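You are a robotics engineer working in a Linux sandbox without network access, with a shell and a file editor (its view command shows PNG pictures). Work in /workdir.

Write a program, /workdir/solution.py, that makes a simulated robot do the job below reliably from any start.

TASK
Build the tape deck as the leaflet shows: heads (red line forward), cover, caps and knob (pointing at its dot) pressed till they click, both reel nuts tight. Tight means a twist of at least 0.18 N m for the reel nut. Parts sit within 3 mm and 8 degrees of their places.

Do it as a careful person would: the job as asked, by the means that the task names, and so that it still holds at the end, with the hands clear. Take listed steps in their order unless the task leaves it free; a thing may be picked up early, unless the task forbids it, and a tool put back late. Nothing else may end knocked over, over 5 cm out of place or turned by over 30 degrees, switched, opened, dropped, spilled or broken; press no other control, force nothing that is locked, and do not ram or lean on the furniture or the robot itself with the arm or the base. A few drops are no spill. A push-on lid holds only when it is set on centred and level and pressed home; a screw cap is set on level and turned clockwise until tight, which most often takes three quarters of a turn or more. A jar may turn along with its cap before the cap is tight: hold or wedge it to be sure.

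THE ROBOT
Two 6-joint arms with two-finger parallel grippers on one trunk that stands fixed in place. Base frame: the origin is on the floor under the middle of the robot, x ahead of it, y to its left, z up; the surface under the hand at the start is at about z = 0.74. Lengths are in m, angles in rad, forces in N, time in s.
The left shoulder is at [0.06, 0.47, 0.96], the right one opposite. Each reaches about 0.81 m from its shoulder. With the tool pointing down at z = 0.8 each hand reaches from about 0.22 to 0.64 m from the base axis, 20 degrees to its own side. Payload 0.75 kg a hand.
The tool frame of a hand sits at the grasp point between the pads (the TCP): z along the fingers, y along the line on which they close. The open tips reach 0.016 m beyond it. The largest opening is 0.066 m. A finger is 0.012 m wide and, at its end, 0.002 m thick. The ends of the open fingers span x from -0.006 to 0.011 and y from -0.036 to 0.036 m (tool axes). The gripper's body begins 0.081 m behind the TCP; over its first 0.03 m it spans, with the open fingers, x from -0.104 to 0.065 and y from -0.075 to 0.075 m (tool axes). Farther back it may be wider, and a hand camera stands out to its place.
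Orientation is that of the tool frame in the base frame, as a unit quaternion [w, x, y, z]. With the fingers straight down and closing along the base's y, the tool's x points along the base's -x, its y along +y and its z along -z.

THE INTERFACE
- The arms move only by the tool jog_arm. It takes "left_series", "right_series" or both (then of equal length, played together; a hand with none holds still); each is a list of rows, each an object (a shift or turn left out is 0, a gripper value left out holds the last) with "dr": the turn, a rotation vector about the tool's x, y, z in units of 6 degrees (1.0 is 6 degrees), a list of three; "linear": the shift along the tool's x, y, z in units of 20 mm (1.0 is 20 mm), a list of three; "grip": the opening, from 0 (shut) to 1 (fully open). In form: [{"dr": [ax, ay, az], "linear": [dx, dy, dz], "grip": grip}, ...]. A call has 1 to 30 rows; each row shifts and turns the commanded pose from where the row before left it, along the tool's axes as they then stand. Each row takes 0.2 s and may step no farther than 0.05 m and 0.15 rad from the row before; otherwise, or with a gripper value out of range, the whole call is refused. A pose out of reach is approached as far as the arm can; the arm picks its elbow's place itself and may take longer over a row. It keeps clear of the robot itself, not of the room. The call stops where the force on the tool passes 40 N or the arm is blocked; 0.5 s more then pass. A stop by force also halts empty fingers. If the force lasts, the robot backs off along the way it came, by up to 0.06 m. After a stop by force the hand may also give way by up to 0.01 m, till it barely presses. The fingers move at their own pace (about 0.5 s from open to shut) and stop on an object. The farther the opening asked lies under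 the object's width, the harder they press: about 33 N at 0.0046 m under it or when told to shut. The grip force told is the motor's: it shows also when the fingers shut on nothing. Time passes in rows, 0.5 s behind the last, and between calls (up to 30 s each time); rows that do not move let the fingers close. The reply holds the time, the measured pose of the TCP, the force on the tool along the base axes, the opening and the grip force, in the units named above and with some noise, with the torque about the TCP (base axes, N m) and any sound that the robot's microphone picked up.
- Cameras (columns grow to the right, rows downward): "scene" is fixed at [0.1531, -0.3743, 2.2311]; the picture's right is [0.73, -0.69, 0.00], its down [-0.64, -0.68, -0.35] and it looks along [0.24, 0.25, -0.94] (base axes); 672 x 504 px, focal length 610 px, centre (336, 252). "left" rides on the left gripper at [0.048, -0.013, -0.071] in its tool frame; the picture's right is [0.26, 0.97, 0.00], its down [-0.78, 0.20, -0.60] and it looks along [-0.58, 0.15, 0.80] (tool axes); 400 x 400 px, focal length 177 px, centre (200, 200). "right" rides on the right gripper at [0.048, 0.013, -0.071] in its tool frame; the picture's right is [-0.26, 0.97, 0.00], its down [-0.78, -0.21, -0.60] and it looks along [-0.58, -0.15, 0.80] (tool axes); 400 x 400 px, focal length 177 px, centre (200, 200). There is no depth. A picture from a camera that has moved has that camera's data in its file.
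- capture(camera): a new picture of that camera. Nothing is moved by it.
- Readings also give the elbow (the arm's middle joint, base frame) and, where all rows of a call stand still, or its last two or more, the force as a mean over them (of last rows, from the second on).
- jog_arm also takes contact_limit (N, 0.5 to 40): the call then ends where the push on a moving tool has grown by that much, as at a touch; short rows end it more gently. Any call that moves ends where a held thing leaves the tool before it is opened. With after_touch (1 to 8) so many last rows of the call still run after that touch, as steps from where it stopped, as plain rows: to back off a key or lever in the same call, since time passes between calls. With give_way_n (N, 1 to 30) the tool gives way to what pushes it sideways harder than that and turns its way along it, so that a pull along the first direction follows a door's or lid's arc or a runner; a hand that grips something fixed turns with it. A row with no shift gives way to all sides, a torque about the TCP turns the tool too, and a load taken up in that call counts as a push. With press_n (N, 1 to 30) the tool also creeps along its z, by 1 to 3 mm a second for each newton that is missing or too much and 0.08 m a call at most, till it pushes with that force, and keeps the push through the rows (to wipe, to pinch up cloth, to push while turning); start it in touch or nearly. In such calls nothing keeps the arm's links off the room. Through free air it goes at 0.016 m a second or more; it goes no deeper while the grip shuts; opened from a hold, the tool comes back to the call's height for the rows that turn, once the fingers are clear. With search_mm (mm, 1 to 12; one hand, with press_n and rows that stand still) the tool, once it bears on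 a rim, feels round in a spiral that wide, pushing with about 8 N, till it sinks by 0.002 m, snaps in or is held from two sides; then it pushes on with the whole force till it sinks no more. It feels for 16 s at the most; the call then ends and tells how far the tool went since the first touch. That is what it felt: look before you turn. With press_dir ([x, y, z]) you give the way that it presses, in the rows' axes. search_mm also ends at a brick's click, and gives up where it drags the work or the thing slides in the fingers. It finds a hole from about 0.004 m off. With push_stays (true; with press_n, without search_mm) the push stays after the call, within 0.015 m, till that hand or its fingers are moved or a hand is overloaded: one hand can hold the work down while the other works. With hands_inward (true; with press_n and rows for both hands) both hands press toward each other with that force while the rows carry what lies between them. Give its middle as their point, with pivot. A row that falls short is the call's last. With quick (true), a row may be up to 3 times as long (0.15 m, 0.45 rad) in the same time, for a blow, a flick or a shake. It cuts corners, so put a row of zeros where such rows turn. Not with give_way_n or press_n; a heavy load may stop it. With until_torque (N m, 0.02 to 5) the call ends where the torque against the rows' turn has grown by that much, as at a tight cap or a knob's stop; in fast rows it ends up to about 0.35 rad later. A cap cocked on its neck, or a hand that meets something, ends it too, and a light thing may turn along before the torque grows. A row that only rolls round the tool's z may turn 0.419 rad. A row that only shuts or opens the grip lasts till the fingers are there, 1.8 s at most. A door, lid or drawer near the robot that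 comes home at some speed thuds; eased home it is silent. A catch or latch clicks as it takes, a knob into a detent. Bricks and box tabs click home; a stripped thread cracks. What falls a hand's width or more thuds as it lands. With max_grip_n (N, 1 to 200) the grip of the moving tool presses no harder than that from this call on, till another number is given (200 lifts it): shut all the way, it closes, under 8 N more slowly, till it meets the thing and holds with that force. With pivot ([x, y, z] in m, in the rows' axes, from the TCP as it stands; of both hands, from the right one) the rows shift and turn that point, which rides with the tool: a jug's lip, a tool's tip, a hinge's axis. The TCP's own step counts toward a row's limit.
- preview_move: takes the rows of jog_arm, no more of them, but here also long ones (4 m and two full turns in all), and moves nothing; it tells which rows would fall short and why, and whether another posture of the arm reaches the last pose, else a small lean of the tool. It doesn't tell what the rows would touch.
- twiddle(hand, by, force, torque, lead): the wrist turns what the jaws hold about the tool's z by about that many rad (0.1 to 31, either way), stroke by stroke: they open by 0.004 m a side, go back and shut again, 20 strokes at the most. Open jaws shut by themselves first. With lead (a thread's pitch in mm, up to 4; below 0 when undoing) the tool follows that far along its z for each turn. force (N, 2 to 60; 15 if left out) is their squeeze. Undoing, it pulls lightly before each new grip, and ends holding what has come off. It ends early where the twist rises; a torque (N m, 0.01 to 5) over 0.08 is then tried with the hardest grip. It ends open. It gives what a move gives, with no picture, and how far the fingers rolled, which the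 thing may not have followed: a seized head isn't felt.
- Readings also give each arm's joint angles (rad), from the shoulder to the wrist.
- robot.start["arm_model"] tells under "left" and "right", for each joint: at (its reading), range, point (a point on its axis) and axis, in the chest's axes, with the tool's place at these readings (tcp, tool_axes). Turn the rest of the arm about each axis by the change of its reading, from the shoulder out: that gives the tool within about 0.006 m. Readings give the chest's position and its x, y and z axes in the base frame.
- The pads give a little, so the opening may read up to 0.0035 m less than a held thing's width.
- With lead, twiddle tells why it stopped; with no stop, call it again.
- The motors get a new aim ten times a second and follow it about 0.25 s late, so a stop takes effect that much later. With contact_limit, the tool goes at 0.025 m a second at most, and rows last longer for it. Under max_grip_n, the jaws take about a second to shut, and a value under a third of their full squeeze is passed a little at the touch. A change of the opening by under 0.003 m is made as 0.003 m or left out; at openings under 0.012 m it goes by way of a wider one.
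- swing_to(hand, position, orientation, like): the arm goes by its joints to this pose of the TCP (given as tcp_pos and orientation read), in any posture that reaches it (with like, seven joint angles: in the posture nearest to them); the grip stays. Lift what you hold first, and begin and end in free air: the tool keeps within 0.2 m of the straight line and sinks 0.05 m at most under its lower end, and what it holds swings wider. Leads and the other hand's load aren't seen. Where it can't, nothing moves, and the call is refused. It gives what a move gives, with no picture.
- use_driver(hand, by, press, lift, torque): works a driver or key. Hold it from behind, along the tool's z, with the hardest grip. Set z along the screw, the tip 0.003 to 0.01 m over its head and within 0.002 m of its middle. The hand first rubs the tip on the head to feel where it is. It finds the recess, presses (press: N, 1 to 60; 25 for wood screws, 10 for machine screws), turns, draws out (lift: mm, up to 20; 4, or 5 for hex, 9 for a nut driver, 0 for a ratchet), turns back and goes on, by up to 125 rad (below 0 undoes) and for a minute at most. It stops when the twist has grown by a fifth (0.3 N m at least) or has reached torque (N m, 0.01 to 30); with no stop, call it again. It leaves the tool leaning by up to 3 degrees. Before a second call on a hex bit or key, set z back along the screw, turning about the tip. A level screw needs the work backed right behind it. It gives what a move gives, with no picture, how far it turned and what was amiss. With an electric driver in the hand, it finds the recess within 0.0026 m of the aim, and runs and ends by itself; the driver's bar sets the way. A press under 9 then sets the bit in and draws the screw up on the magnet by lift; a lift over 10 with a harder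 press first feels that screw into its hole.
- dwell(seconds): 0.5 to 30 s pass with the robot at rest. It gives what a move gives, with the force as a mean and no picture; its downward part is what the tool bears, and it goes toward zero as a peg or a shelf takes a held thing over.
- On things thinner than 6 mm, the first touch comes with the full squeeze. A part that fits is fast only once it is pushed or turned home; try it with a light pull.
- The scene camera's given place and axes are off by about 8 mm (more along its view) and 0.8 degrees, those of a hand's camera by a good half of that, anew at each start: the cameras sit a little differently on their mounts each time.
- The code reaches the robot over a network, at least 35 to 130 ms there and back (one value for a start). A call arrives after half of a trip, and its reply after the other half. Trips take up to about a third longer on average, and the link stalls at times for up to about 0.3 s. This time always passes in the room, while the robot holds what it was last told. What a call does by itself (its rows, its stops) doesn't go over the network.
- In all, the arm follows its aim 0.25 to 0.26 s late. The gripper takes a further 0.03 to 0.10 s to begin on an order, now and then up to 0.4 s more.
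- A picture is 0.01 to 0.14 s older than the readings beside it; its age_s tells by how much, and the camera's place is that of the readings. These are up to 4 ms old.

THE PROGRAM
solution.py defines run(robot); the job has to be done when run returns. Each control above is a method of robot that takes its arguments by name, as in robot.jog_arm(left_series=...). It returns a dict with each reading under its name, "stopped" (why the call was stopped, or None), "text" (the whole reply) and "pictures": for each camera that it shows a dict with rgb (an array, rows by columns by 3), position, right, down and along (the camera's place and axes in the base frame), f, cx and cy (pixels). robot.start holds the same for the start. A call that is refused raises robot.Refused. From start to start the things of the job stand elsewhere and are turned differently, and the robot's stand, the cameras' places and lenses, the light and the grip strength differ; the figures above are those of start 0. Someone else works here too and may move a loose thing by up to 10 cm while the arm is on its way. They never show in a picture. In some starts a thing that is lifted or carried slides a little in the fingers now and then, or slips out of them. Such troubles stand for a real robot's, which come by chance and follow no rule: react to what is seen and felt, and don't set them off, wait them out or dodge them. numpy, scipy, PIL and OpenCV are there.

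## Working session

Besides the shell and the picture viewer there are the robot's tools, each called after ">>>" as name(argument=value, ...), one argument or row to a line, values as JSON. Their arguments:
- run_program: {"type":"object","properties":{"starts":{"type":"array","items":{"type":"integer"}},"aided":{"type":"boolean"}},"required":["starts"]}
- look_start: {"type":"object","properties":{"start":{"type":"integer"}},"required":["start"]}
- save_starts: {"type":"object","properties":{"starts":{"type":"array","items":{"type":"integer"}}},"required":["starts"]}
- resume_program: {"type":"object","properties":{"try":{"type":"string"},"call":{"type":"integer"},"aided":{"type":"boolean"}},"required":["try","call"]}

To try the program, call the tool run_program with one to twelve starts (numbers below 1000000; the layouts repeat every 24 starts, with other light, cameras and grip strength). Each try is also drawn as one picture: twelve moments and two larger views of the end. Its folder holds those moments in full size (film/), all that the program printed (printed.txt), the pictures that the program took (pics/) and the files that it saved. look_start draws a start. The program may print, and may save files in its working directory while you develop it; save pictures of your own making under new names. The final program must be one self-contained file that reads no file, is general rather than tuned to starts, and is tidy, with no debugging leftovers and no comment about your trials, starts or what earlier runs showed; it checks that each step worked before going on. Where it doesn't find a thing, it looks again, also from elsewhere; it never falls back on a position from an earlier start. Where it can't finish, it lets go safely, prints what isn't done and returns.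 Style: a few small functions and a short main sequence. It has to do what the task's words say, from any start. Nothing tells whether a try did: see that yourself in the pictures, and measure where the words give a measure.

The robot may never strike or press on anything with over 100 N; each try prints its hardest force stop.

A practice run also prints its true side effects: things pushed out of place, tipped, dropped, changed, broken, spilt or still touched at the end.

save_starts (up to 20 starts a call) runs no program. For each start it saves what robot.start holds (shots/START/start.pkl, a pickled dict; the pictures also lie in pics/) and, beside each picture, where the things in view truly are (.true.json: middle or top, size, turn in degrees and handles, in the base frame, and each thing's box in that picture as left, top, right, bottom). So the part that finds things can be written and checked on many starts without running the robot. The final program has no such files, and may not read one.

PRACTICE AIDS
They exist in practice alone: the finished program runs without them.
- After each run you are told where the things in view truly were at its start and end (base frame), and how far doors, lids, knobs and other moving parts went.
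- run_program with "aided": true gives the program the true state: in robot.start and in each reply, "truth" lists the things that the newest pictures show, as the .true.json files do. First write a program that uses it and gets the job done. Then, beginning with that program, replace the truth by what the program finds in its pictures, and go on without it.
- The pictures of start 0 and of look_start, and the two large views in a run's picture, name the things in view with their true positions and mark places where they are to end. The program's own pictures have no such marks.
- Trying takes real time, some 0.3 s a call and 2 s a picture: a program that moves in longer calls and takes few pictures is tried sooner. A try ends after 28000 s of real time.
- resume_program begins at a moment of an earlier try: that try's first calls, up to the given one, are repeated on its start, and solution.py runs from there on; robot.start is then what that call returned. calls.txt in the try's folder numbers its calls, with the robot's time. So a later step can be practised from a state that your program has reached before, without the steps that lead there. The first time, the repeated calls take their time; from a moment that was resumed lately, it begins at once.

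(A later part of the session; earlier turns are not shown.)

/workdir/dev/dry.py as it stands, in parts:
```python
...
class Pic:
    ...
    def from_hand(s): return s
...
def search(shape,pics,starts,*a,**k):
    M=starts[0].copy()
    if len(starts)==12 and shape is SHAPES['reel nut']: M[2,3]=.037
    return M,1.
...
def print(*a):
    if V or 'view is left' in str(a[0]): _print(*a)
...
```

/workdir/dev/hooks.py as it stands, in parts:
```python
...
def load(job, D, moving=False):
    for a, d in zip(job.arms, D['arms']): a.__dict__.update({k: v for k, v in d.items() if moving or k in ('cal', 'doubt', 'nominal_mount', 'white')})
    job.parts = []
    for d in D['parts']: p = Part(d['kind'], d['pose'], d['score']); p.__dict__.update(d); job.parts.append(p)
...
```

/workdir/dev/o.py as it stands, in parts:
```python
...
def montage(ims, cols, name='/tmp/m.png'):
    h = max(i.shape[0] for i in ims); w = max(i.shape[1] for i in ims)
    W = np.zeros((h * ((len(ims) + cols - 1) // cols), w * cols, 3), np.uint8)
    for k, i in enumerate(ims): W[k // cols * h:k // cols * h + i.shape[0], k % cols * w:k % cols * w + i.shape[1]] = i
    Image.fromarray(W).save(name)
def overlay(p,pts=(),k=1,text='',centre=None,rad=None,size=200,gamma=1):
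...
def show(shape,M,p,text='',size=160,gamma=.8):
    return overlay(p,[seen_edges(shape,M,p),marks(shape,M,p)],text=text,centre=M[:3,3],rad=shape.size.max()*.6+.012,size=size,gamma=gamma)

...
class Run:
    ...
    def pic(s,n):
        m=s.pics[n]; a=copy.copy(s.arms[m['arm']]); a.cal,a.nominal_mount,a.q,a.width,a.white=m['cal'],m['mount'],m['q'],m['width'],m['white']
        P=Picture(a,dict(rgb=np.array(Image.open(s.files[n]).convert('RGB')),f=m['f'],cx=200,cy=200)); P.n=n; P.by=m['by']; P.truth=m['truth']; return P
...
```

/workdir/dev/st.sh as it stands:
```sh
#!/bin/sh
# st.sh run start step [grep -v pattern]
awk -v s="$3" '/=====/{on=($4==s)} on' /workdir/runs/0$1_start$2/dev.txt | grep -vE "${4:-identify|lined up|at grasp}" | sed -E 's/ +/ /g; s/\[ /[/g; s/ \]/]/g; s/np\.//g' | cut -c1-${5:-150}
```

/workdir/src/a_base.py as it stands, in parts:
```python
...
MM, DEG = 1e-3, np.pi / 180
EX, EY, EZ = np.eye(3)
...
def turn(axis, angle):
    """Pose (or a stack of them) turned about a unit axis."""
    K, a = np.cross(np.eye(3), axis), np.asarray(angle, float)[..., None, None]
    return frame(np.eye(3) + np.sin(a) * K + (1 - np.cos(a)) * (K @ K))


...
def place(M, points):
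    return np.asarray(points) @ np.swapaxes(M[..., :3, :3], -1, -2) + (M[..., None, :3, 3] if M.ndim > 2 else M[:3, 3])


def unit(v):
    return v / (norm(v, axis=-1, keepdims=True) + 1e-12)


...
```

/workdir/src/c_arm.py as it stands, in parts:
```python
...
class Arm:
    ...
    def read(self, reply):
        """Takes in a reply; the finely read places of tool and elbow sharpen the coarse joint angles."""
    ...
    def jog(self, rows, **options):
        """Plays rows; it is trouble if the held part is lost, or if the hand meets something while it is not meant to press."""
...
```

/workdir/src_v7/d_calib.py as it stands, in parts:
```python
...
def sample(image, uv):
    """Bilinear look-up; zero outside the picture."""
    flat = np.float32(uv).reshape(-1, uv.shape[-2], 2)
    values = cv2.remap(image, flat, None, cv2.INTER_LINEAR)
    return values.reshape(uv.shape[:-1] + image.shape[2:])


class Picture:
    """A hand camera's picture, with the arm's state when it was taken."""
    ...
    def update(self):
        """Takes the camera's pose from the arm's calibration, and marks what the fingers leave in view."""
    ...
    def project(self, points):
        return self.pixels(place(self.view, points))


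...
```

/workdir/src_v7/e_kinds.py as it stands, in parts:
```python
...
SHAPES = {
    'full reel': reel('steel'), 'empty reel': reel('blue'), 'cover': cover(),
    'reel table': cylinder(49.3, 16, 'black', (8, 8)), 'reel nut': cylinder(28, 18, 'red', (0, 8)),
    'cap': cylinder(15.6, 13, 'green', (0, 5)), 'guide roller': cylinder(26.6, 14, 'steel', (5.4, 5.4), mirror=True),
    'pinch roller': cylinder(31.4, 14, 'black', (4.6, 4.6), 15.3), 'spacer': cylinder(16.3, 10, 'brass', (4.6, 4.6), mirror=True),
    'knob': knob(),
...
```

```bash
cd /workdir && cat > /tmp/snaps.py <<'E'
import glob,re,sys
for d in sorted(glob.glob('/workdir/runs/025_start*')):
    steps=[(int(l.split()[0]),int(l.split()[3])) for l in open(d+'/dev.txt') if '=====' in l]
    o={}
    for l in open(d+'/jog.txt'):
        f=l.split(); n=int(f[0]); st=[s for k,s in steps if k<n]
        if not st or st[-1]>4: continue
        if f[3]=='press' or 'snap' in l:
            F=re.search(r' F \[(.*?)\]',l)[1].split(', ')
            o.setdefault(st[-1],[]).append('%s%s%s:%.0f%s'%(f[2],f[3][0],'S' if 'search' in l else f[4],float(F[2]),'*' if 'snap' in l else ''))
    print(d[-2:],' | '.join('%d '%k+' '.join(v) for k,v in o.items()))
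E
python3 /tmp/snaps.py; awk '$1>=150 && $1<=153' runs/025_start73/jog.txt | cut -c1-420; awk '$1>=122 && $1<=123' runs/025_start73/jog.txt | cut -c1-700
```

```text
73 0 rpS:4 rp12:21 rp14:26 rp14:28 rf4:-2* | 1 rpS:7 rp12:20 rp14:25* | 2 rpS:2 rp12:20 rp14:25 rf4:-0* | 3 rpS:1 rp12:20 rp14:26* | 4 rpS:1*
75 0 rpS:-1* | 1 lpS:-4* | 2 rpS:0* | 3 lpS:3 lp12:19 rpS:5 rp12:22* | 4 lpS:7 lp12:21*
79 0 rpS:-2* | 1 rpS:15 rp12:21* | 2 lpS:-0* rp14:27 rp14:25 | 3 lpS:4 lp12:20 rp14:26* | 4 lpS:0*
83 0 rpS:3* | 1 rpS:5* | 2 rpS:-1* | 3 rpS:2 rp12:19 rpS:1 rp12:21 rp14:25 rpS:-2* | 4 lpS:6 lpS:10 lpS:10 lpS:2*
84 0 lpS:-1* | 1 lpS:8 rp14:22 lpS:4 lp12:20 rp14:24* | 2 rpS:2* | 3 lpS:5 lp12:20 rp14:27* | 4 lpS:4 lp12:20 lg1:16*
86 0 rpS:2* | 1 lp5:7 lpS:11 lp12:18 rp14:25 lp14:24 rp14:25 lp14:27 lpS:-0 lp12:20 rp14:26 rp14:25 rp14:24 | 2 rpS:1* | 3 lpS:13 lp12:20 rp14:25* | 4 lpS:-0*
88 0 lp5:4 lp5:4 lp5:5 rpS:3* | 1 lpS:2 lp12:19 rp14:25 rp14:27 rp14:25 rp14:25 rpS:4 rp12:20 rp14:25 rp14:24 rp14:25 rp14:25 rpS:5 rp12:20 rp14:25 rp14:24 | 2 rpS:9 rp12:20* | 3 lpS:2 lp12:23 rp14:25* | 4 lpS:7 lpS:-2*
92 0 rpS:4* | 1 rpS:0* | 2 rpS:1* | 3 rpS:4 rp12:20 rp14:25 rp14:25 rp14:25 rp14:26 rpS:8 rp12:20 rp14:26 rp14:24 rp14:26 | 4 rpS:1*
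93 0 rpS:1* | 1 lpS:1* | 2 rpS:6 rp12:21 rp14:26 rf4:-1* | 3 lpS:1 lp12:19 rp14:25* | 4 lpS:-1 lp12:21 lg1:17*
150 270.6 r settle 5   q [  716   582  1373  -129  1112 -2456] tip [-63.34  48.85  37.87] w 0.0 F [-0.3, -1.4, 0.6] T [0.02, -0.02, 0.04] G 26.1 | right joints allow a turn about the tool's z of: [5.411, -0.524]
151 274.0 r press 14 {'press_n': 25}  q [  716   589  1387  -136  1044 -2447] tip [-55.89  54.53  32.23] w 0.0 F [-6.1, -4.2, 27.9] T [-0.09, 0.17, 0.03] G 25.8 | right joints allow a turn about the tool's z of: [5.411, -0.524]
152 275.4 r follow 4   q [  712   572  1333  -127  1180 -2461] tip [-62.55  46.69  53.91] w 0.0 F [-0.5, -0.4, -1.6] T [-0.01, -0.01, -0.01] G 25.3 | right joints allow a turn about the tool's z of: [5.411, -0.524] / heard: snap
153 276.6 r grip 1   q [  712   567  1333  -127  1174 -2461] tip [-61.39  47.77  56.62] w 66.1 F [2.6, 2.0, -0.6] T [-0.05, 0.01, 0.01] G 0.0 | right joints allow a turn about the tool's z of: [5.411, -0.524]
122 217.8 r press 2 {'press_n': 20, 'search_mm': 4} stopped in row 2 (right hand): it sank and bears again, or is held from two sides; the commanded pose is now the measured one q [  739   585  1473  -192   968 -2386] tip [-66.74  49.45  11.97] w 18.9 F [-1.7, -1.9, 4.1] T [0.07, 0.12, 0.02] G 33.3 | right joints allow a turn about the tool's z of: [5.411, -0.524] / the right tool went since the first touch: [-0.0004, -0.0011, -0.0056] / stopped in row 2 (right hand): it sank and bears again, or is held from two sides; the commanded pose is now the measured one
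123 220.8 r press 12 {'press_n': 20}  q [  741   580  1482  -199   955 -2378] tip [-66.52  49.55  11.99] w 18.9 F [-11.1, -7.1, 20.7] T [-0.35, 0.28, -0.01] G 33.6 | right joints allow a turn about the tool's z of: [5.411, -0.698]
```

```bash
cd /workdir && cat > dev/v.py <<'E'
"""v.py run start n[,n..] ...: the pictures behind the notes at these calls, with the fitted shape."""
exec(open('/workdir/dev/o.py').read())
ims=[]; run=int(sys.argv[1]); size=int(os.environ.get('S',170)); cols=int(os.environ.get('C',8))
for a in sys.argv[2:]:
    s,ns=a.split(':'); R=Run(run,int(s))
    for n in map(int,ns.split(',')):
        for m in [m for m in R.meta if m['n']==n and not m.get('pic')]:
            kind=[m[k] for k in('inspected','examined','watched','gauge') if k in m][0]; sh=SHAPES[kind]
            for v in m.get('views',[n]):
                p=R.pic(v); M=m.get('pose',m.get('seen'))
                if 'gauge' in m: p.from_hand()
                ims.append(show(sh,M,p,'%s %d %s %.2f'%(s,v,kind[:6],m['score']),size) if not os.environ.get('RAW') else overlay(p,text='%s %d %s'%(s,v,kind[:6]),centre=M[:3,3],rad=sh.size.max()*.6+float(os.environ['RAW']),size=size,gamma=.8))
montage(ims,cols)
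E
grep -E "inspected|examined" runs/025_start88/dev.txt | awk '$1>190 && $1<270' | cut -c1-170;  grep -E "inspected|examined" runs/025_start86/dev.txt | awk '$1>130 && $1<220' | cut -c1-170; export OMP_NUM_THREADS=1; RAW=.012 S=150 python3 dev/v.py 25 88:200,233,265 86:156,188,216
```

```text
 200   390 inspected record head [-22.44 425.52 -64.5 ] -> record head [-22.04 425.99 -64.5 ] up [ 0. -1.  0.] score 1.40
 233   448 inspected record head [-115.  150.   10.] -> record head [-112.23  150.46   10.  ] up [0. 1. 0.] score 0.96
 265   518 examined record head [ 1.01 -0.16 -0.86  0.    0.   -0.29] score 0.86
 139   276 inspected record head [175.14 313.58 -64.5 ] -> record head [175.14 312.93 -64.5 ] up [ 0. -1.  0.] score 1.39
 156   309 inspected record head [196.35 334.14 -64.5 ] -> record head [177.53 315.49 -66.63] up [ 0.03  1.   -0.03] score 1.39
 188   365 inspected record head [-115.    0.   10.] -> record head [-115.05    0.49   10.  ] up [0. 1. 0.] score 1.10
 216   427 examined record head [ 0.63  0.92  2.35  0.    0.   -2.21] score 0.96
```

View /tmp/m.png

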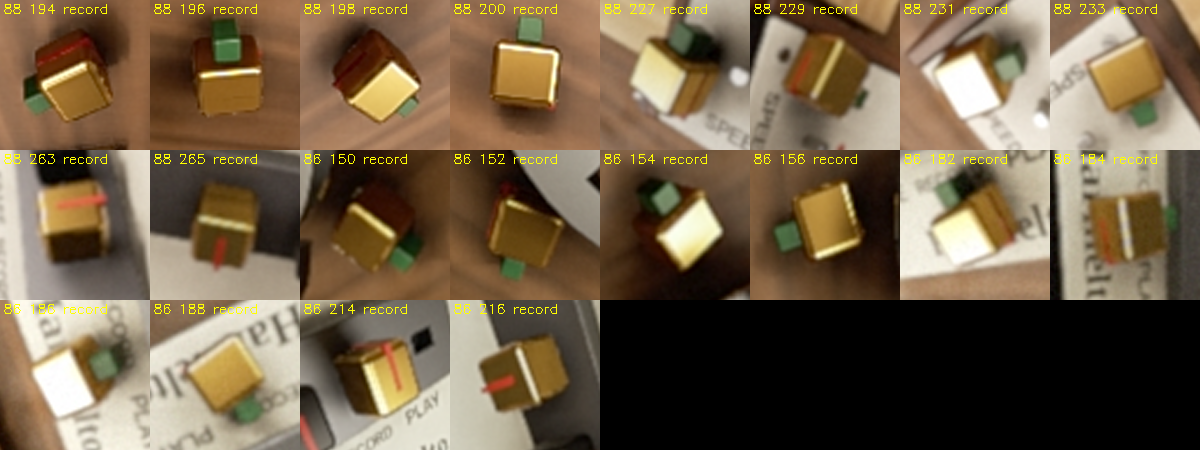

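```bash
cd /workdir && cat > /tmp/t4.py <<'E'
exec(open('/workdir/dev/o.py').read())
D=[]
for d in sorted(glob.glob('/workdir/runs/02[15]_start*')):
    run,s=int(d[-11:-8]),int(d[-2:]); R=Run(run,s)
    for m in R.meta:
        k=m.get('inspected','')
        if (k.endswith('head') or k=='cover') and m['score']>.5: D.append((run,s,m['n'],k,m['pose'],[R.pic(n) for n in m['views']]))
for x in D:
    for p in x[5]: p.arm.robot=None; p.arm.reply=None; p.rgb=np.uint8(p.rgb)
pickle.dump([(a,b,c,d,e,[dict(rgb=p.rgb,view=p.view,camera=p.camera,focal=p.focal,centre=p.centre,white=p.arm.white,free=np.uint8(p.free),n=p.n) for p in f]) for a,b,c,d,e,f in D],open('/tmp/heads.pkl','wb'))
E
cat > /tmp/t5.py <<'E'
exec(open('/workdir/dev/o.py').read())
class A: pass
def mk(d):
    p=Picture.__new__(Picture); p.__dict__.update(d); p.rgb=np.float32(p.rgb); p.free=np.float32(p.free); p.arm=A(); p.arm.white=d['white']; p.layers={}; p.up=EZ; return p
HD=pickle.load(open('/tmp/heads.pkl','rb'))
if __name__=='__main__':
  o={}
  for run,s,n,k,M,ps in HD:
    ps=[mk(p) for p in ps]; sh=SHAPES[k]
    sc=[search(sh,ps,(M@turn(EZ,a))[None],[.5*MM,.5*MM,.5*MM,0,0,.02],200,6)[1] for a in (0,np.pi)]
    o.setdefault(k,[]).append('%d:%d%s %.2f'%(s,n,'U' if M[2,2]>.9 else 'L' if abs(M[2,1])>.9 else 'x',sc[0]-sc[1]))
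  for k,v in o.items(): print(k,', '.join(v))
E
export OMP_NUM_THREADS=1; python3 /tmp/t4.py; python3 /tmp/t5.py
```

```text
erase head 48:72L 0.01, 48:103U 0.28, 50:10U 0.32, 53:10L 0.05, 53:49L 0.01, 54:72L 0.05, 54:107L 0.05, 73:72U 0.31, 73:106U 0.28, 75:148L 0.03, 75:156L 0.04, 75:182U 0.28, 79:72L 0.06, 79:103L 0.03, 83:73L 0.04, 83:102x 0.53, 84:72U 0.28, 86:75L 0.04, 86:104L 0.03, 88:72L 0.03, 88:91L -0.02, 88:110L 0.03, 88:130L 0.03, 88:165L 0.03, 92:73U 0.28, 93:72L 0.01, 93:102L 0.04
record head 48:145L 0.02, 48:175L 0.07, 50:48L 0.02, 50:80L 0.05, 53:83L 0.04, 53:118U 0.27, 54:138L 0.07, 54:175U 0.28, 54:204U 0.23, 73:167L 0.03, 73:198L 0.01, 73:230U 0.24, 75:216U 0.21, 79:140L 0.07, 79:172L 0.01, 83:138L 0.04, 83:166U 0.22, 84:107U 0.15, 84:149L 0.02, 84:157L 0.02, 84:215x 0.11, 84:250x 0.20, 84:284U 0.16, 86:139L 0.02, 86:156L -0.01, 86:188L 0.00, 88:200L 0.11, 88:233L 0.01, 92:110L 0.04, 92:147L 0.06, 93:133U 0.23
play head 48:215L 0.04, 48:251L 0.02, 48:3525x 0.06, 48:3993L 0.02, 50:117L 0.09, 50:147L 0.07, 53:160U 0.17, 54:240L 0.11, 54:268L 0.07, 54:298U 0.27, 73:283U 0.34, 73:317U 0.32, 75:250L 0.05, 75:281U 0.32, 79:210U 0.32, 83:202U 0.21, 83:230U 0.25, 84:336L 0.02, 84:366L 0.02, 86:355L 0.04, 86:385L -0.00, 86:411U 0.11, 86:424U 0.14, 86:437U 0.12, 88:451L 0.04, 88:484L -0.00, 88:517U 0.20, 92:187L 0.05, 92:219L 0.07, 93:172L 0.03, 93:202L 0.04
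cover 48:289U 0.28, 50:225U 0.11, 53:198U 0.06, 54:332U 0.13, 73:369U 0.11, 73:399U 0.01, 75:315U 0.10, 75:352U 0.17, 79:277U 0.08, 83:265U -0.01, 83:293U 0.35, 83:329U 0.13, 83:377U 0.09, 84:400U 0.26, 86:470U 0.20, 88:550U 0.27, 88:579U 0.19, 92:258U 0.18, 92:297U 0.00, 92:305U 0.04, 92:342U 0.04, 93:250U 0.27
```

```bash
cd /workdir && cat > /tmp/t6.py <<'E'
exec(open('/tmp/t5.py').read().split("if __name__")[0])
def face(p,M,c,u,v,n,size=48):
    a=np.linspace(-14,14,size); P=(np.array(c)+a[None,:,None]*u+a[:,None,None]*v)*MM
    cos=unit(place(inv(M),p.camera[:3,3])-np.array(c)*MM)@n
    im=sample(p.rgb,p.project(place(M,P.reshape(-1,3)))).reshape(size,size,3)
    return np.uint8(255*(im/255)**.7) if cos>.15 else np.zeros((size,size,3),np.uint8)
want=[(88,200),(88,233),(86,139),(86,156),(86,188),(84,149),(73,198),(79,172),(48,145),(50,48),(88,91),(48,72),(93,72),(53,49),(86,385),(88,484),(84,336),(48,251)]
ims=[]
for s,n in want:
    run,s,n,k,M,ps=[h for h in HD if h[1:3]==(s,n)][0]; ps=[mk(p) for p in ps][:4]
    row=np.hstack([face(p,M,*f) for f in (((0,0,10),EX,EY,EZ),((-11,0,0),EZ,EY,-EX),((11,0,0),EZ,EY,EX)) for p in (ps+ps)[:4]]+[np.full((48,20,3),255,np.uint8)])
    row=np.ascontiguousarray(row); cv2.putText(row,'%d:%d'%(s,n),(2,10),0,.35,(255,255,0)); row[:,[192,384]]=255; ims.append(row)
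montage(ims,2)
E
export OMP_NUM_THREADS=1; python3 /tmp/t6.py
```

```text
(no output)
```

View /tmp/m.png

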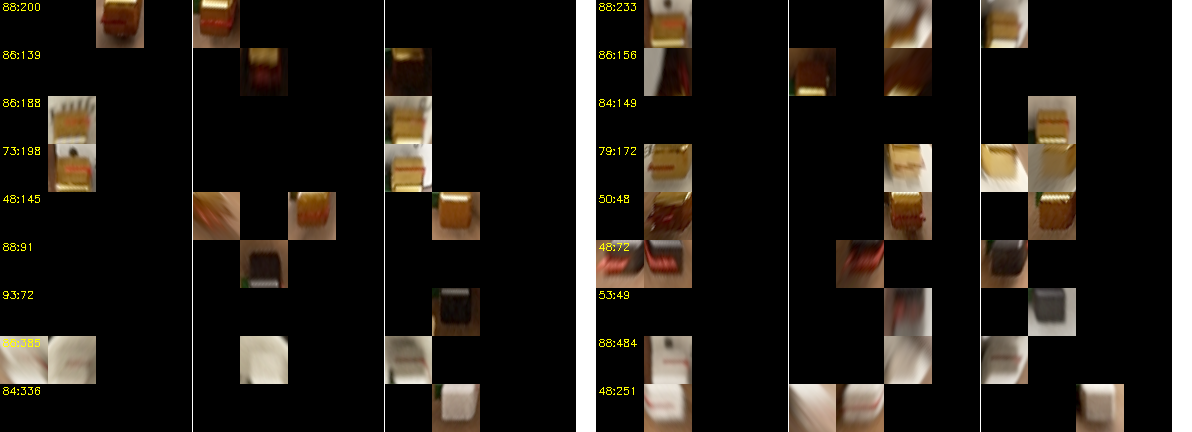

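```bash
cd /workdir && cat > /tmp/t7.py <<'E'
exec(open('/tmp/t5.py').read().split("if __name__")[0])
def face(p,M,c,u,v,n):
    a=np.linspace(-68,68,72); b=np.linspace(22,-22,30); P=(np.array(c)+a[None,:,None]*u+b[:,None,None]*v)*MM
    cos=unit(place(inv(M),p.camera[:3,3])-np.array(c)*MM)@n
    im=sample(p.rgb,p.project(place(M,P.reshape(-1,3)))).reshape(30,72,3)
    return np.uint8(255*(im/255)**.6) if cos>.15 else np.zeros((30,72,3),np.uint8)
ims=[]
for run,s,n,k,M,ps in HD:
    if k!='cover': continue
    ps=[mk(p) for p in ps][:4]
    row=np.hstack([np.zeros((30,50,3),np.uint8)]+[face(p,M,*f) for f in (((-24,0,0),EY,EZ,-EX),((24,0,0),EY,EZ,EX)) for p in (ps+ps)[:3]]+[np.full((30,10,3),255,np.uint8)])
    row=np.ascontiguousarray(row); cv2.putText(row,'%d:%d'%(s,n),(2,14),0,.35,(255,255,0)); row[:,[50+216]]=255; ims.append(row)
montage(ims,2)
E
export OMP_NUM_THREADS=1; python3 /tmp/t7.py; for a in "92 3" "83 3"; do echo "## $a"; dev/st.sh 25 $a "identify|lined up|at grasp|hover|gripped|set down|pushed|was" 130; done
```

```text
## 92 3
 247 480 ===== 3 cover
 258 508 inspected cover [-102.05 537.39 -57.] -> cover [-101.88 536.98 -57.] up [0. 0. 1.] score 1.25
 258 508 move left tool z [-0.17 -0.04 -0.98] x [-0.95 -0.24 0.17] way [0. 0. 1.] cost 4.9
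 267 518 next False [-185. 160. -57.] up [0. 0. 1.] tool z [-0. -0.17 -0.98] cost 3.8
 268 521 PRINT Trouble with the cover: it has slipped out of the fingers.
 268 521 TROUBLE it has slipped out of the fingers
 273 532 deck 1.00 [0.06 -0.49 -0. -0. 0. -0.27]
 283 552 inspected cover [-102.99 265.09 -57.] -> cover [-109.32 271.71 -45.] up [0. 0. 1.] score 0.29
 289 565 seek cover 3 [-75 322 -44] 1.53
 297 582 inspected cover [-75.42 322.08 -45.] -> cover [-75.92 321.3 -45.] up [0. 0. 1.] score 1.21
 305 598 inspected cover [-75.92 321.3 -45.] -> cover [-76.23 321.01 -45.] up [0. 0. 1.] score 1.22
 305 598 move left tool z [0.28 0.42 -0.87] x [0.48 0.72 0.5] way [0. 0. 1.] cost 5.9
 320 622 next False [-185. 160. -57.] up [0. 0. 1.] tool z [-0. -0.5 -0.87] cost 5.3
 342 670 inspected cover [-185. 160. -57.] -> cover [-185.85 158. -57.] up [0. 0. 1.] score 1.19
 342 670 move right tool z [0. -0.17 -0.98] x [0.01 -0.98 0.17] way [0. 0. 1.] cost 1.1
 352 683 next True [-68. 12. 17.5] up [0. 0. 1.] tool z [0. 0.17 -0.98] cost 0.1
 360 704 searched False [0.34 0.07 -0.2] sank
 361 707 pressed False [0.81 0.26 -0.64]
 368 721 examined cover [1.12 1.08 0.38 0. 0. 0.15] score 1.07
 383 748 examined cover [1.12 1.03 0.52 0. 0. 0.08] score 1.09
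 396 769 examined cover [0.78 0.63 0.69 0. 0. -0.1] score 1.06
 409 790 examined cover [1.03 0.84 0.59 0. 0. 0.01] score 1.14
 420 810 examined cover [0.6 0.73 0.48 0. 0. 0.08] score 1.11
 420 810 move right tool z [-0. 0.17 -0.98] x [-0. 0.98 0.17] way [0. 0. 1.] cost 1.9
 430 824 next True [-68. 12. 17.5] up [0. 0. 1.] tool z [0. 0.17 -0.98] cost 0.1
 435 848 searched False [-1.53 2.37 -1.13] None
 436 850 pressed False [-1.33 2.64 -1.67]
 443 864 examined cover [0.75 0.9 1.88 0. 0. -0.31] score 1.01
 456 888 examined cover [1.12 1.29 0.5 0. 0. -0.06] score 1.07
 471 917 examined cover [0.82 0.97 0.36 0. 0. 0.29] score 1.06
 477 931 FAILED dev time limit
## 83 3
 256 478 ===== 3 cover
 265 499 inspected cover [-20.25 553.96 -57.] -> cover [-20.29 553.42 -57.] up [0. 0. 1.] score 1.17
 265 499 move left tool z [0.17 0.03 -0.98] x [0.97 0.14 0.17] way [0. 0. 1.] cost 2.9
 274 514 next False [-185. 260. -57.] up [0. 0. 1.] tool z [-0. -0.17 -0.98] cost 2.8
 293 551 inspected cover [-185. 260. -57.] -> cover [-182.21 258.87 -57.] up [0. 0. 1.] score 1.22
 293 551 move right tool z [0. 0.17 -0.98] x [0. 0.98 0.17] way [0. 0. 1.] cost 0.3
 308 576 next True [-68. 12. 17.5] up [0. 0. 1.] tool z [-0. -0.17 -0.98] cost 0.1
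 313 594 searched False [2.63 5.57 4.66] sank
 314 597 pressed False [3.34 6.48 4.13]
 321 605 examined cover [0.11 4.66 8.85 0. 0. 2.35] score 0.95
 329 620 inspected cover [-68. 12. 17.5] -> cover [-65.73 18.34 17.5] up [0. 0. 1.] score 0.73
 329 620 move right tool z [-0. 0.17 -0.98] x [-0.02 0.98 0.17] way [0. 0. 1.] cost 0.2
 340 634 next True [-68. 12. 17.5] up [0. 0. 1.] tool z [0. 0.26 -0.97] cost 0.1
 346 643 searched False [1.31 3.57 5.23] sank
 347 646 pressed False [4.99 6.73 3.34]
 354 659 examined cover [3.53 0.19 5.94 0. 0. 3.39] score 0.85
 369 685 examined cover [2.3 4.19 8.41 0. 0. 2.94] score 0.94
 377 700 inspected cover [-64.47 12.19 23.44] -> cover [-65.52 18.53 17.5] up [0. 0. 1.] score 0.68
 377 700 move right tool z [-0. 0.17 -0.98] x [-0.03 0.98 0.17] way [0. 0. 1.] cost 0.2
 387 713 next True [-68. 12. 17.5] up [0. 0. 1.] tool z [0. 0.25 -0.97] cost 0.1
 393 732 searched True [0.66 0.55 -0.59] sank
 400 744 examined cover [1.25 0.73 1.03 0. 0. -0.16] score 1.26
```

View /tmp/m.png

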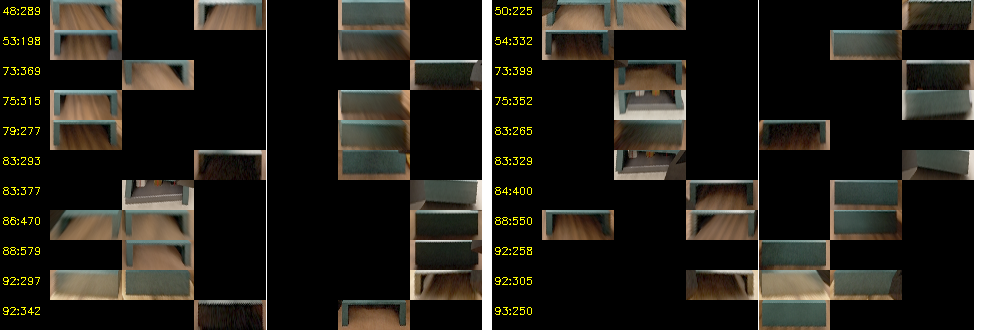

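```bash
cd /workdir && ls && wc -l src/*.py && cat build.sh && cat src/a_base.py src/b_room.py
```

```text
__pycache__
build.sh
dev
pics
runs
shots
solution.py
src
src_v6
src_v7
start0
  121 src/a_base.py
   88 src/b_room.py
  202 src/c_arm.py
  156 src/d_calib.py
  138 src/e_kinds.py
  128 src/f_vision.py
  239 src/g_scene.py
  297 src/h_plan.py
   26 src/i_steps.py
  472 src/j_job.py
 1867 total
#!/bin/sh
# build.sh [dev files...] : solution.py from src/, with optional dev files appended
cd /workdir; cat src/*.py "$@" > solution.py; python3 -m py_compile solution.py && wc -l solution.py
"""Builds the tape deck with two arms, guided by their hand cameras.

All places are kept in the deck's frame: origin in the middle of its top plate, x to the back, y to the left, z up.
"""
from contextlib import suppress

import cv2
import numpy as np
from numpy.linalg import inv, norm
from scipy.spatial.transform import Rotation

cv2.setNumThreads(1)
MM, DEG = 1e-3, np.pi / 180
EX, EY, EZ = np.eye(3)
RANDOM = np.random.default_rng(0)


class Trouble(Exception):
    """Something did not work out and may be tried again."""


class Failure(Exception):
    """The job cannot go on."""


# ---------------------------------------------------------------- poses

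def frame(R=np.eye(3), p=(0, 0, 0)):
    """Pose matrix (or a stack of them) from rotation and position."""
    R, p = np.asarray(R), np.asarray(p)
    M = np.zeros(np.broadcast_shapes(R.shape[:-2], p.shape[:-1]) + (4, 4))
    M[..., :3, :3], M[..., :3, 3], M[..., 3, 3] = R, p, 1
    return M


def turn(axis, angle):
    """Pose (or a stack of them) turned about a unit axis."""
    K, a = np.cross(np.eye(3), axis), np.asarray(angle, float)[..., None, None]
    return frame(np.eye(3) + np.sin(a) * K + (1 - np.cos(a)) * (K @ K))


def shift(x=0., y=0., z=0.):
    return frame(p=np.stack(np.broadcast_arrays(x, y, z), -1))


def twist(x):
    """Pose from a shift and a rotation vector."""
    return frame(cv2.Rodrigues(np.array(x[3:6], float))[0], x[:3])


def untwist(M):
    return np.r_[M[:3, 3], Rotation.from_matrix(M[:3, :3]).as_rotvec()]


def place(M, points):
    return np.asarray(points) @ np.swapaxes(M[..., :3, :3], -1, -2) + (M[..., None, :3, 3] if M.ndim > 2 else M[:3, 3])


def unit(v):
    return v / (norm(v, axis=-1, keepdims=True) + 1e-12)


def angle_between(a, b):
    return np.arccos(np.clip((unit(a) * unit(b)).sum(-1), -1, 1))


def ramp(x, zero, one):
    return np.clip((x - zero) / (one - zero), 0, 1)


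def grid(*axes):
    """All combinations of the axes' values, one flat array for each axis."""
    return [g.ravel() for g in np.meshgrid(*axes, indexing='ij')]


def slopes(function, x, step=1e-5):
    """Value and Jacobian of a vector function."""
    y = function(x)
    return y, np.stack([(function(x + d) - y) / step for d in np.eye(len(x)) * step], -1)


# ---------------------------------------------------------------- kinematics (shoulder frame, right arm's signs)

ELBOW, FOREARM, HAND = np.array([.0595, 0, .3]), .3, .2
LOW = np.array([-1.6, -1.7, .25, -2.97, -1.65, -2.97])
HIGH = np.array([1.6, 1.17, 2.85, 2.97, 1.65, 2.97])


def links(q):
    """Poses of elbow and tool."""
    q = np.moveaxis(q, -1, 0)
    elbow = turn(EZ, q[0]) @ turn(EY, q[1]) @ frame(p=ELBOW)
    wrist = elbow @ turn(EY, q[2]) @ shift(z=FOREARM)
    return elbow, wrist @ turn(EZ, q[3]) @ turn(EY, q[4]) @ turn(EZ, q[5]) @ shift(z=HAND)


def strain(q):
    """Cost of a posture: a stretched elbow, a straight wrist or a joint near its limit."""
    cost = (2 * ramp(q[..., 2], .8, .3) + 2 * ramp(abs(q[..., 4]), .35, .1)
            + ramp(np.minimum(q - LOW, HIGH - q).min(-1), .2, 0))
    return np.nan_to_num(cost, nan=np.inf)


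def forward(q):
    return links(q)[1]


def inverse(M):
    """Joint angles for both wrist postures, shape (..., 2, 6); NaN where out of reach."""
    w = M[..., :3, 3] - HAND * M[..., :3, 2]
    upper, bend = norm(ELBOW), np.arctan2(ELBOW[0], ELBOW[2])
    cos = ((w * w).sum(-1) - upper ** 2 - FOREARM ** 2) / (2 * upper * FOREARM)
    e = np.arccos(np.where(abs(cos) <= 1, cos, np.nan))
    q1, q3 = np.arctan2(w[..., 1], w[..., 0]), e + bend
    q2 = (np.arctan2(norm(w[..., :2], axis=-1), w[..., 2]) - bend
          - np.arctan2(FOREARM * np.sin(e), upper + FOREARM * np.cos(e)))
    W = turn(EY, -q2 - q3) @ turn(EZ, -q1) @ M
    return np.stack([np.stack([q1, q2, q3, np.arctan2(s * W[..., 1, 2], s * W[..., 0, 2]),
                               s * np.arccos(np.clip(W[..., 2, 2], -1, 1)),
                               np.arctan2(s * W[..., 2, 1], -s * W[..., 2, 0])], -1) for s in (1, -1)], -2)


# ---------------------------------------------------------------- the deck, the gripper and room to move

PLATE = np.array([134.6, 161.7]) * MM
TABLE, TABLE_EDGE = -74.5 * MM, -235 * MM
GUIDE_POSTS, PINCH_POST, CAPSTAN = [(-40, 138), (-40, -138)], (-92, -94), (-69, -94)
SPINDLES, KNOB_SHAFT, SOCKETS = [(58, 80), (58, -80)], (-103, 124.5), [(-68, 49), (-68, 12), (-68, -25)]
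OPEN, TIP, TIP_MIDDLE = 66 * MM, 15.5 * MM, 3 * MM


def box_points(xs, ys, zs, step=1000):
    """Points on the faces of a box given in mm."""
    axes = [np.linspace(a, b, int(np.ceil((b - a) / s)) + 1) for (a, b), s in zip((xs, ys, zs), np.broadcast_to(step, 3))]
    P = np.stack(grid(*axes), -1)
    return P[((P == P.min(0)) | (P == P.max(0))).any(1)] * MM


def finger_points(width):
    """Points on both fingers at an opening, shape (2, n, 3)."""
    z = np.array([15.5, 12, 8, 3, -3, -10, -18, -27, -37, -50, -64])
    back = np.minimum(15.5 - z, 67)
    low, high, inner, outer = -2 - .38 * back, 8 + .3 * back, .08 * back, 2 + .39 * back
    P = np.concatenate([np.c_[low + a * (high - low), width / 2 / MM + y, z] for a in (0, .3, .7, 1) for y in (inner, outer)])
    return np.stack([P, P * [1, -1, 1]]) * MM


BODY = np.concatenate([box_points((-18, 18), (-75, 75), (-100, -76), (18, 14, 24)),
                       box_points((40, 65), (-28, 28), (-100, -80), (13, 14, 20)),
                       box_points((-35, 25), (-25, 25), (-220, -110), (60, 25, 28)),
                       place(shift(-.106, 0, -.099) @ turn(EY, 25 * DEG), box_points((0, 66), (-25, 25), (-25, 0), (17, 13, 25)))])
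HULL = np.r_[BODY[::3], box_points((-35, 25), (-25, 25), (-230, -220)), finger_points(OPEN)[:, [11, 18, 20, 77, 84, 86]].reshape(-1, 3)]


def clear_of_self(tools):
    """Whether the gripper keeps off the arm's own column and platform, for tool poses in the shoulder's frame."""
    x, y, z = np.moveaxis(place(tools, HULL), -1, 0)
    column = x ** 2 + y ** 2 + np.maximum(z + .03, 0) ** 2
    platform = np.maximum(x - .11, 0) ** 2 + np.maximum(z + .13, 0) ** 2
    return ((column > .11 ** 2) & (platform > .014 ** 2)).all(-1)


class Room:
    """Height maps of all that the gripper must keep off."""
    CELL, HALF = 1.5 * MM, np.array([.6, .85])

    def __init__(self, solids, roofs=()):
        """Solids are point sets, taken as their outlines from above at their greatest height; roofs have room below."""
        self.roofs, heights = roofs, np.full(np.int32(2 * self.HALF / self.CELL), TABLE, np.float32)
        for points in sorted(solids, key=lambda P: P[:, 2].max()):
            outline = cv2.convexHull(np.int32(((points[:, :2] + self.HALF) / self.CELL)[:, ::-1] * 16 - 8))
            cv2.fillConvexPoly(heights, outline, float(points[:, 2].max()), cv2.LINE_8, 4)
        self.maps = {k: cv2.dilate(heights, np.ones((2 * k + 1,) * 2)) for k in (0, 1, 2, 6)}

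    def above(self, points, margin):
        """Height of points over what lies within a margin of so many cells."""
        x, y, z = (np.float32(points[..., k]) for k in range(3))
        heights = self.maps[margin]
        i, j = (np.clip(np.int32((a + np.float32(half)) / self.CELL), 0, n - 1) for a, half, n in zip((x, y), self.HALF, heights.shape))
        free = z - heights.take(i * heights.shape[1] + j)
        for (a, b, level), radius, half in self.roofs:
            under = (x - a) ** 2 + (y - b) ** 2 < (radius + margin * self.CELL) ** 2
            free[under] = np.minimum(free[under], abs(z[under] - level) - half)
        return free

    def fingers(self, tools, width, margin=1):
        return self.above(place(tools, finger_points(width).reshape(-1, 3)), margin).min(-1)

    def body(self, tools, margin=2):
        return self.above(place(tools, BODY), margin).min(-1)

    def clearance(self, tools, width, load=None):
        """Least height of the gripper (and of the points it carries) over things, for each tool pose."""
        free = np.minimum(self.fingers(tools, width), self.body(tools))
        return free if load is None else np.minimum(free, self.above(place(tools, load), 1).min(-1))


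def block(xs, ys, top):
    return box_points(xs, ys, (top - 1, top))


def disc(x, y, radius, top):
    a = np.arange(16) * np.pi / 8
    return np.c_[x + radius * np.cos(a), y + radius * np.sin(a), np.full(16, top)] * MM


DECK = ([block((-135, 135), (-170, 170), 0), block((-88, -48), (-46, 70), 10), disc(*CAPSTAN, 4, 25),
         disc(*KNOB_SHAFT, 3, 12)] + [disc(*p, 3, 33) for p in GUIDE_POSTS + [PINCH_POST]]
        + [disc(*p, 4, 37) for p in SPINDLES])
```

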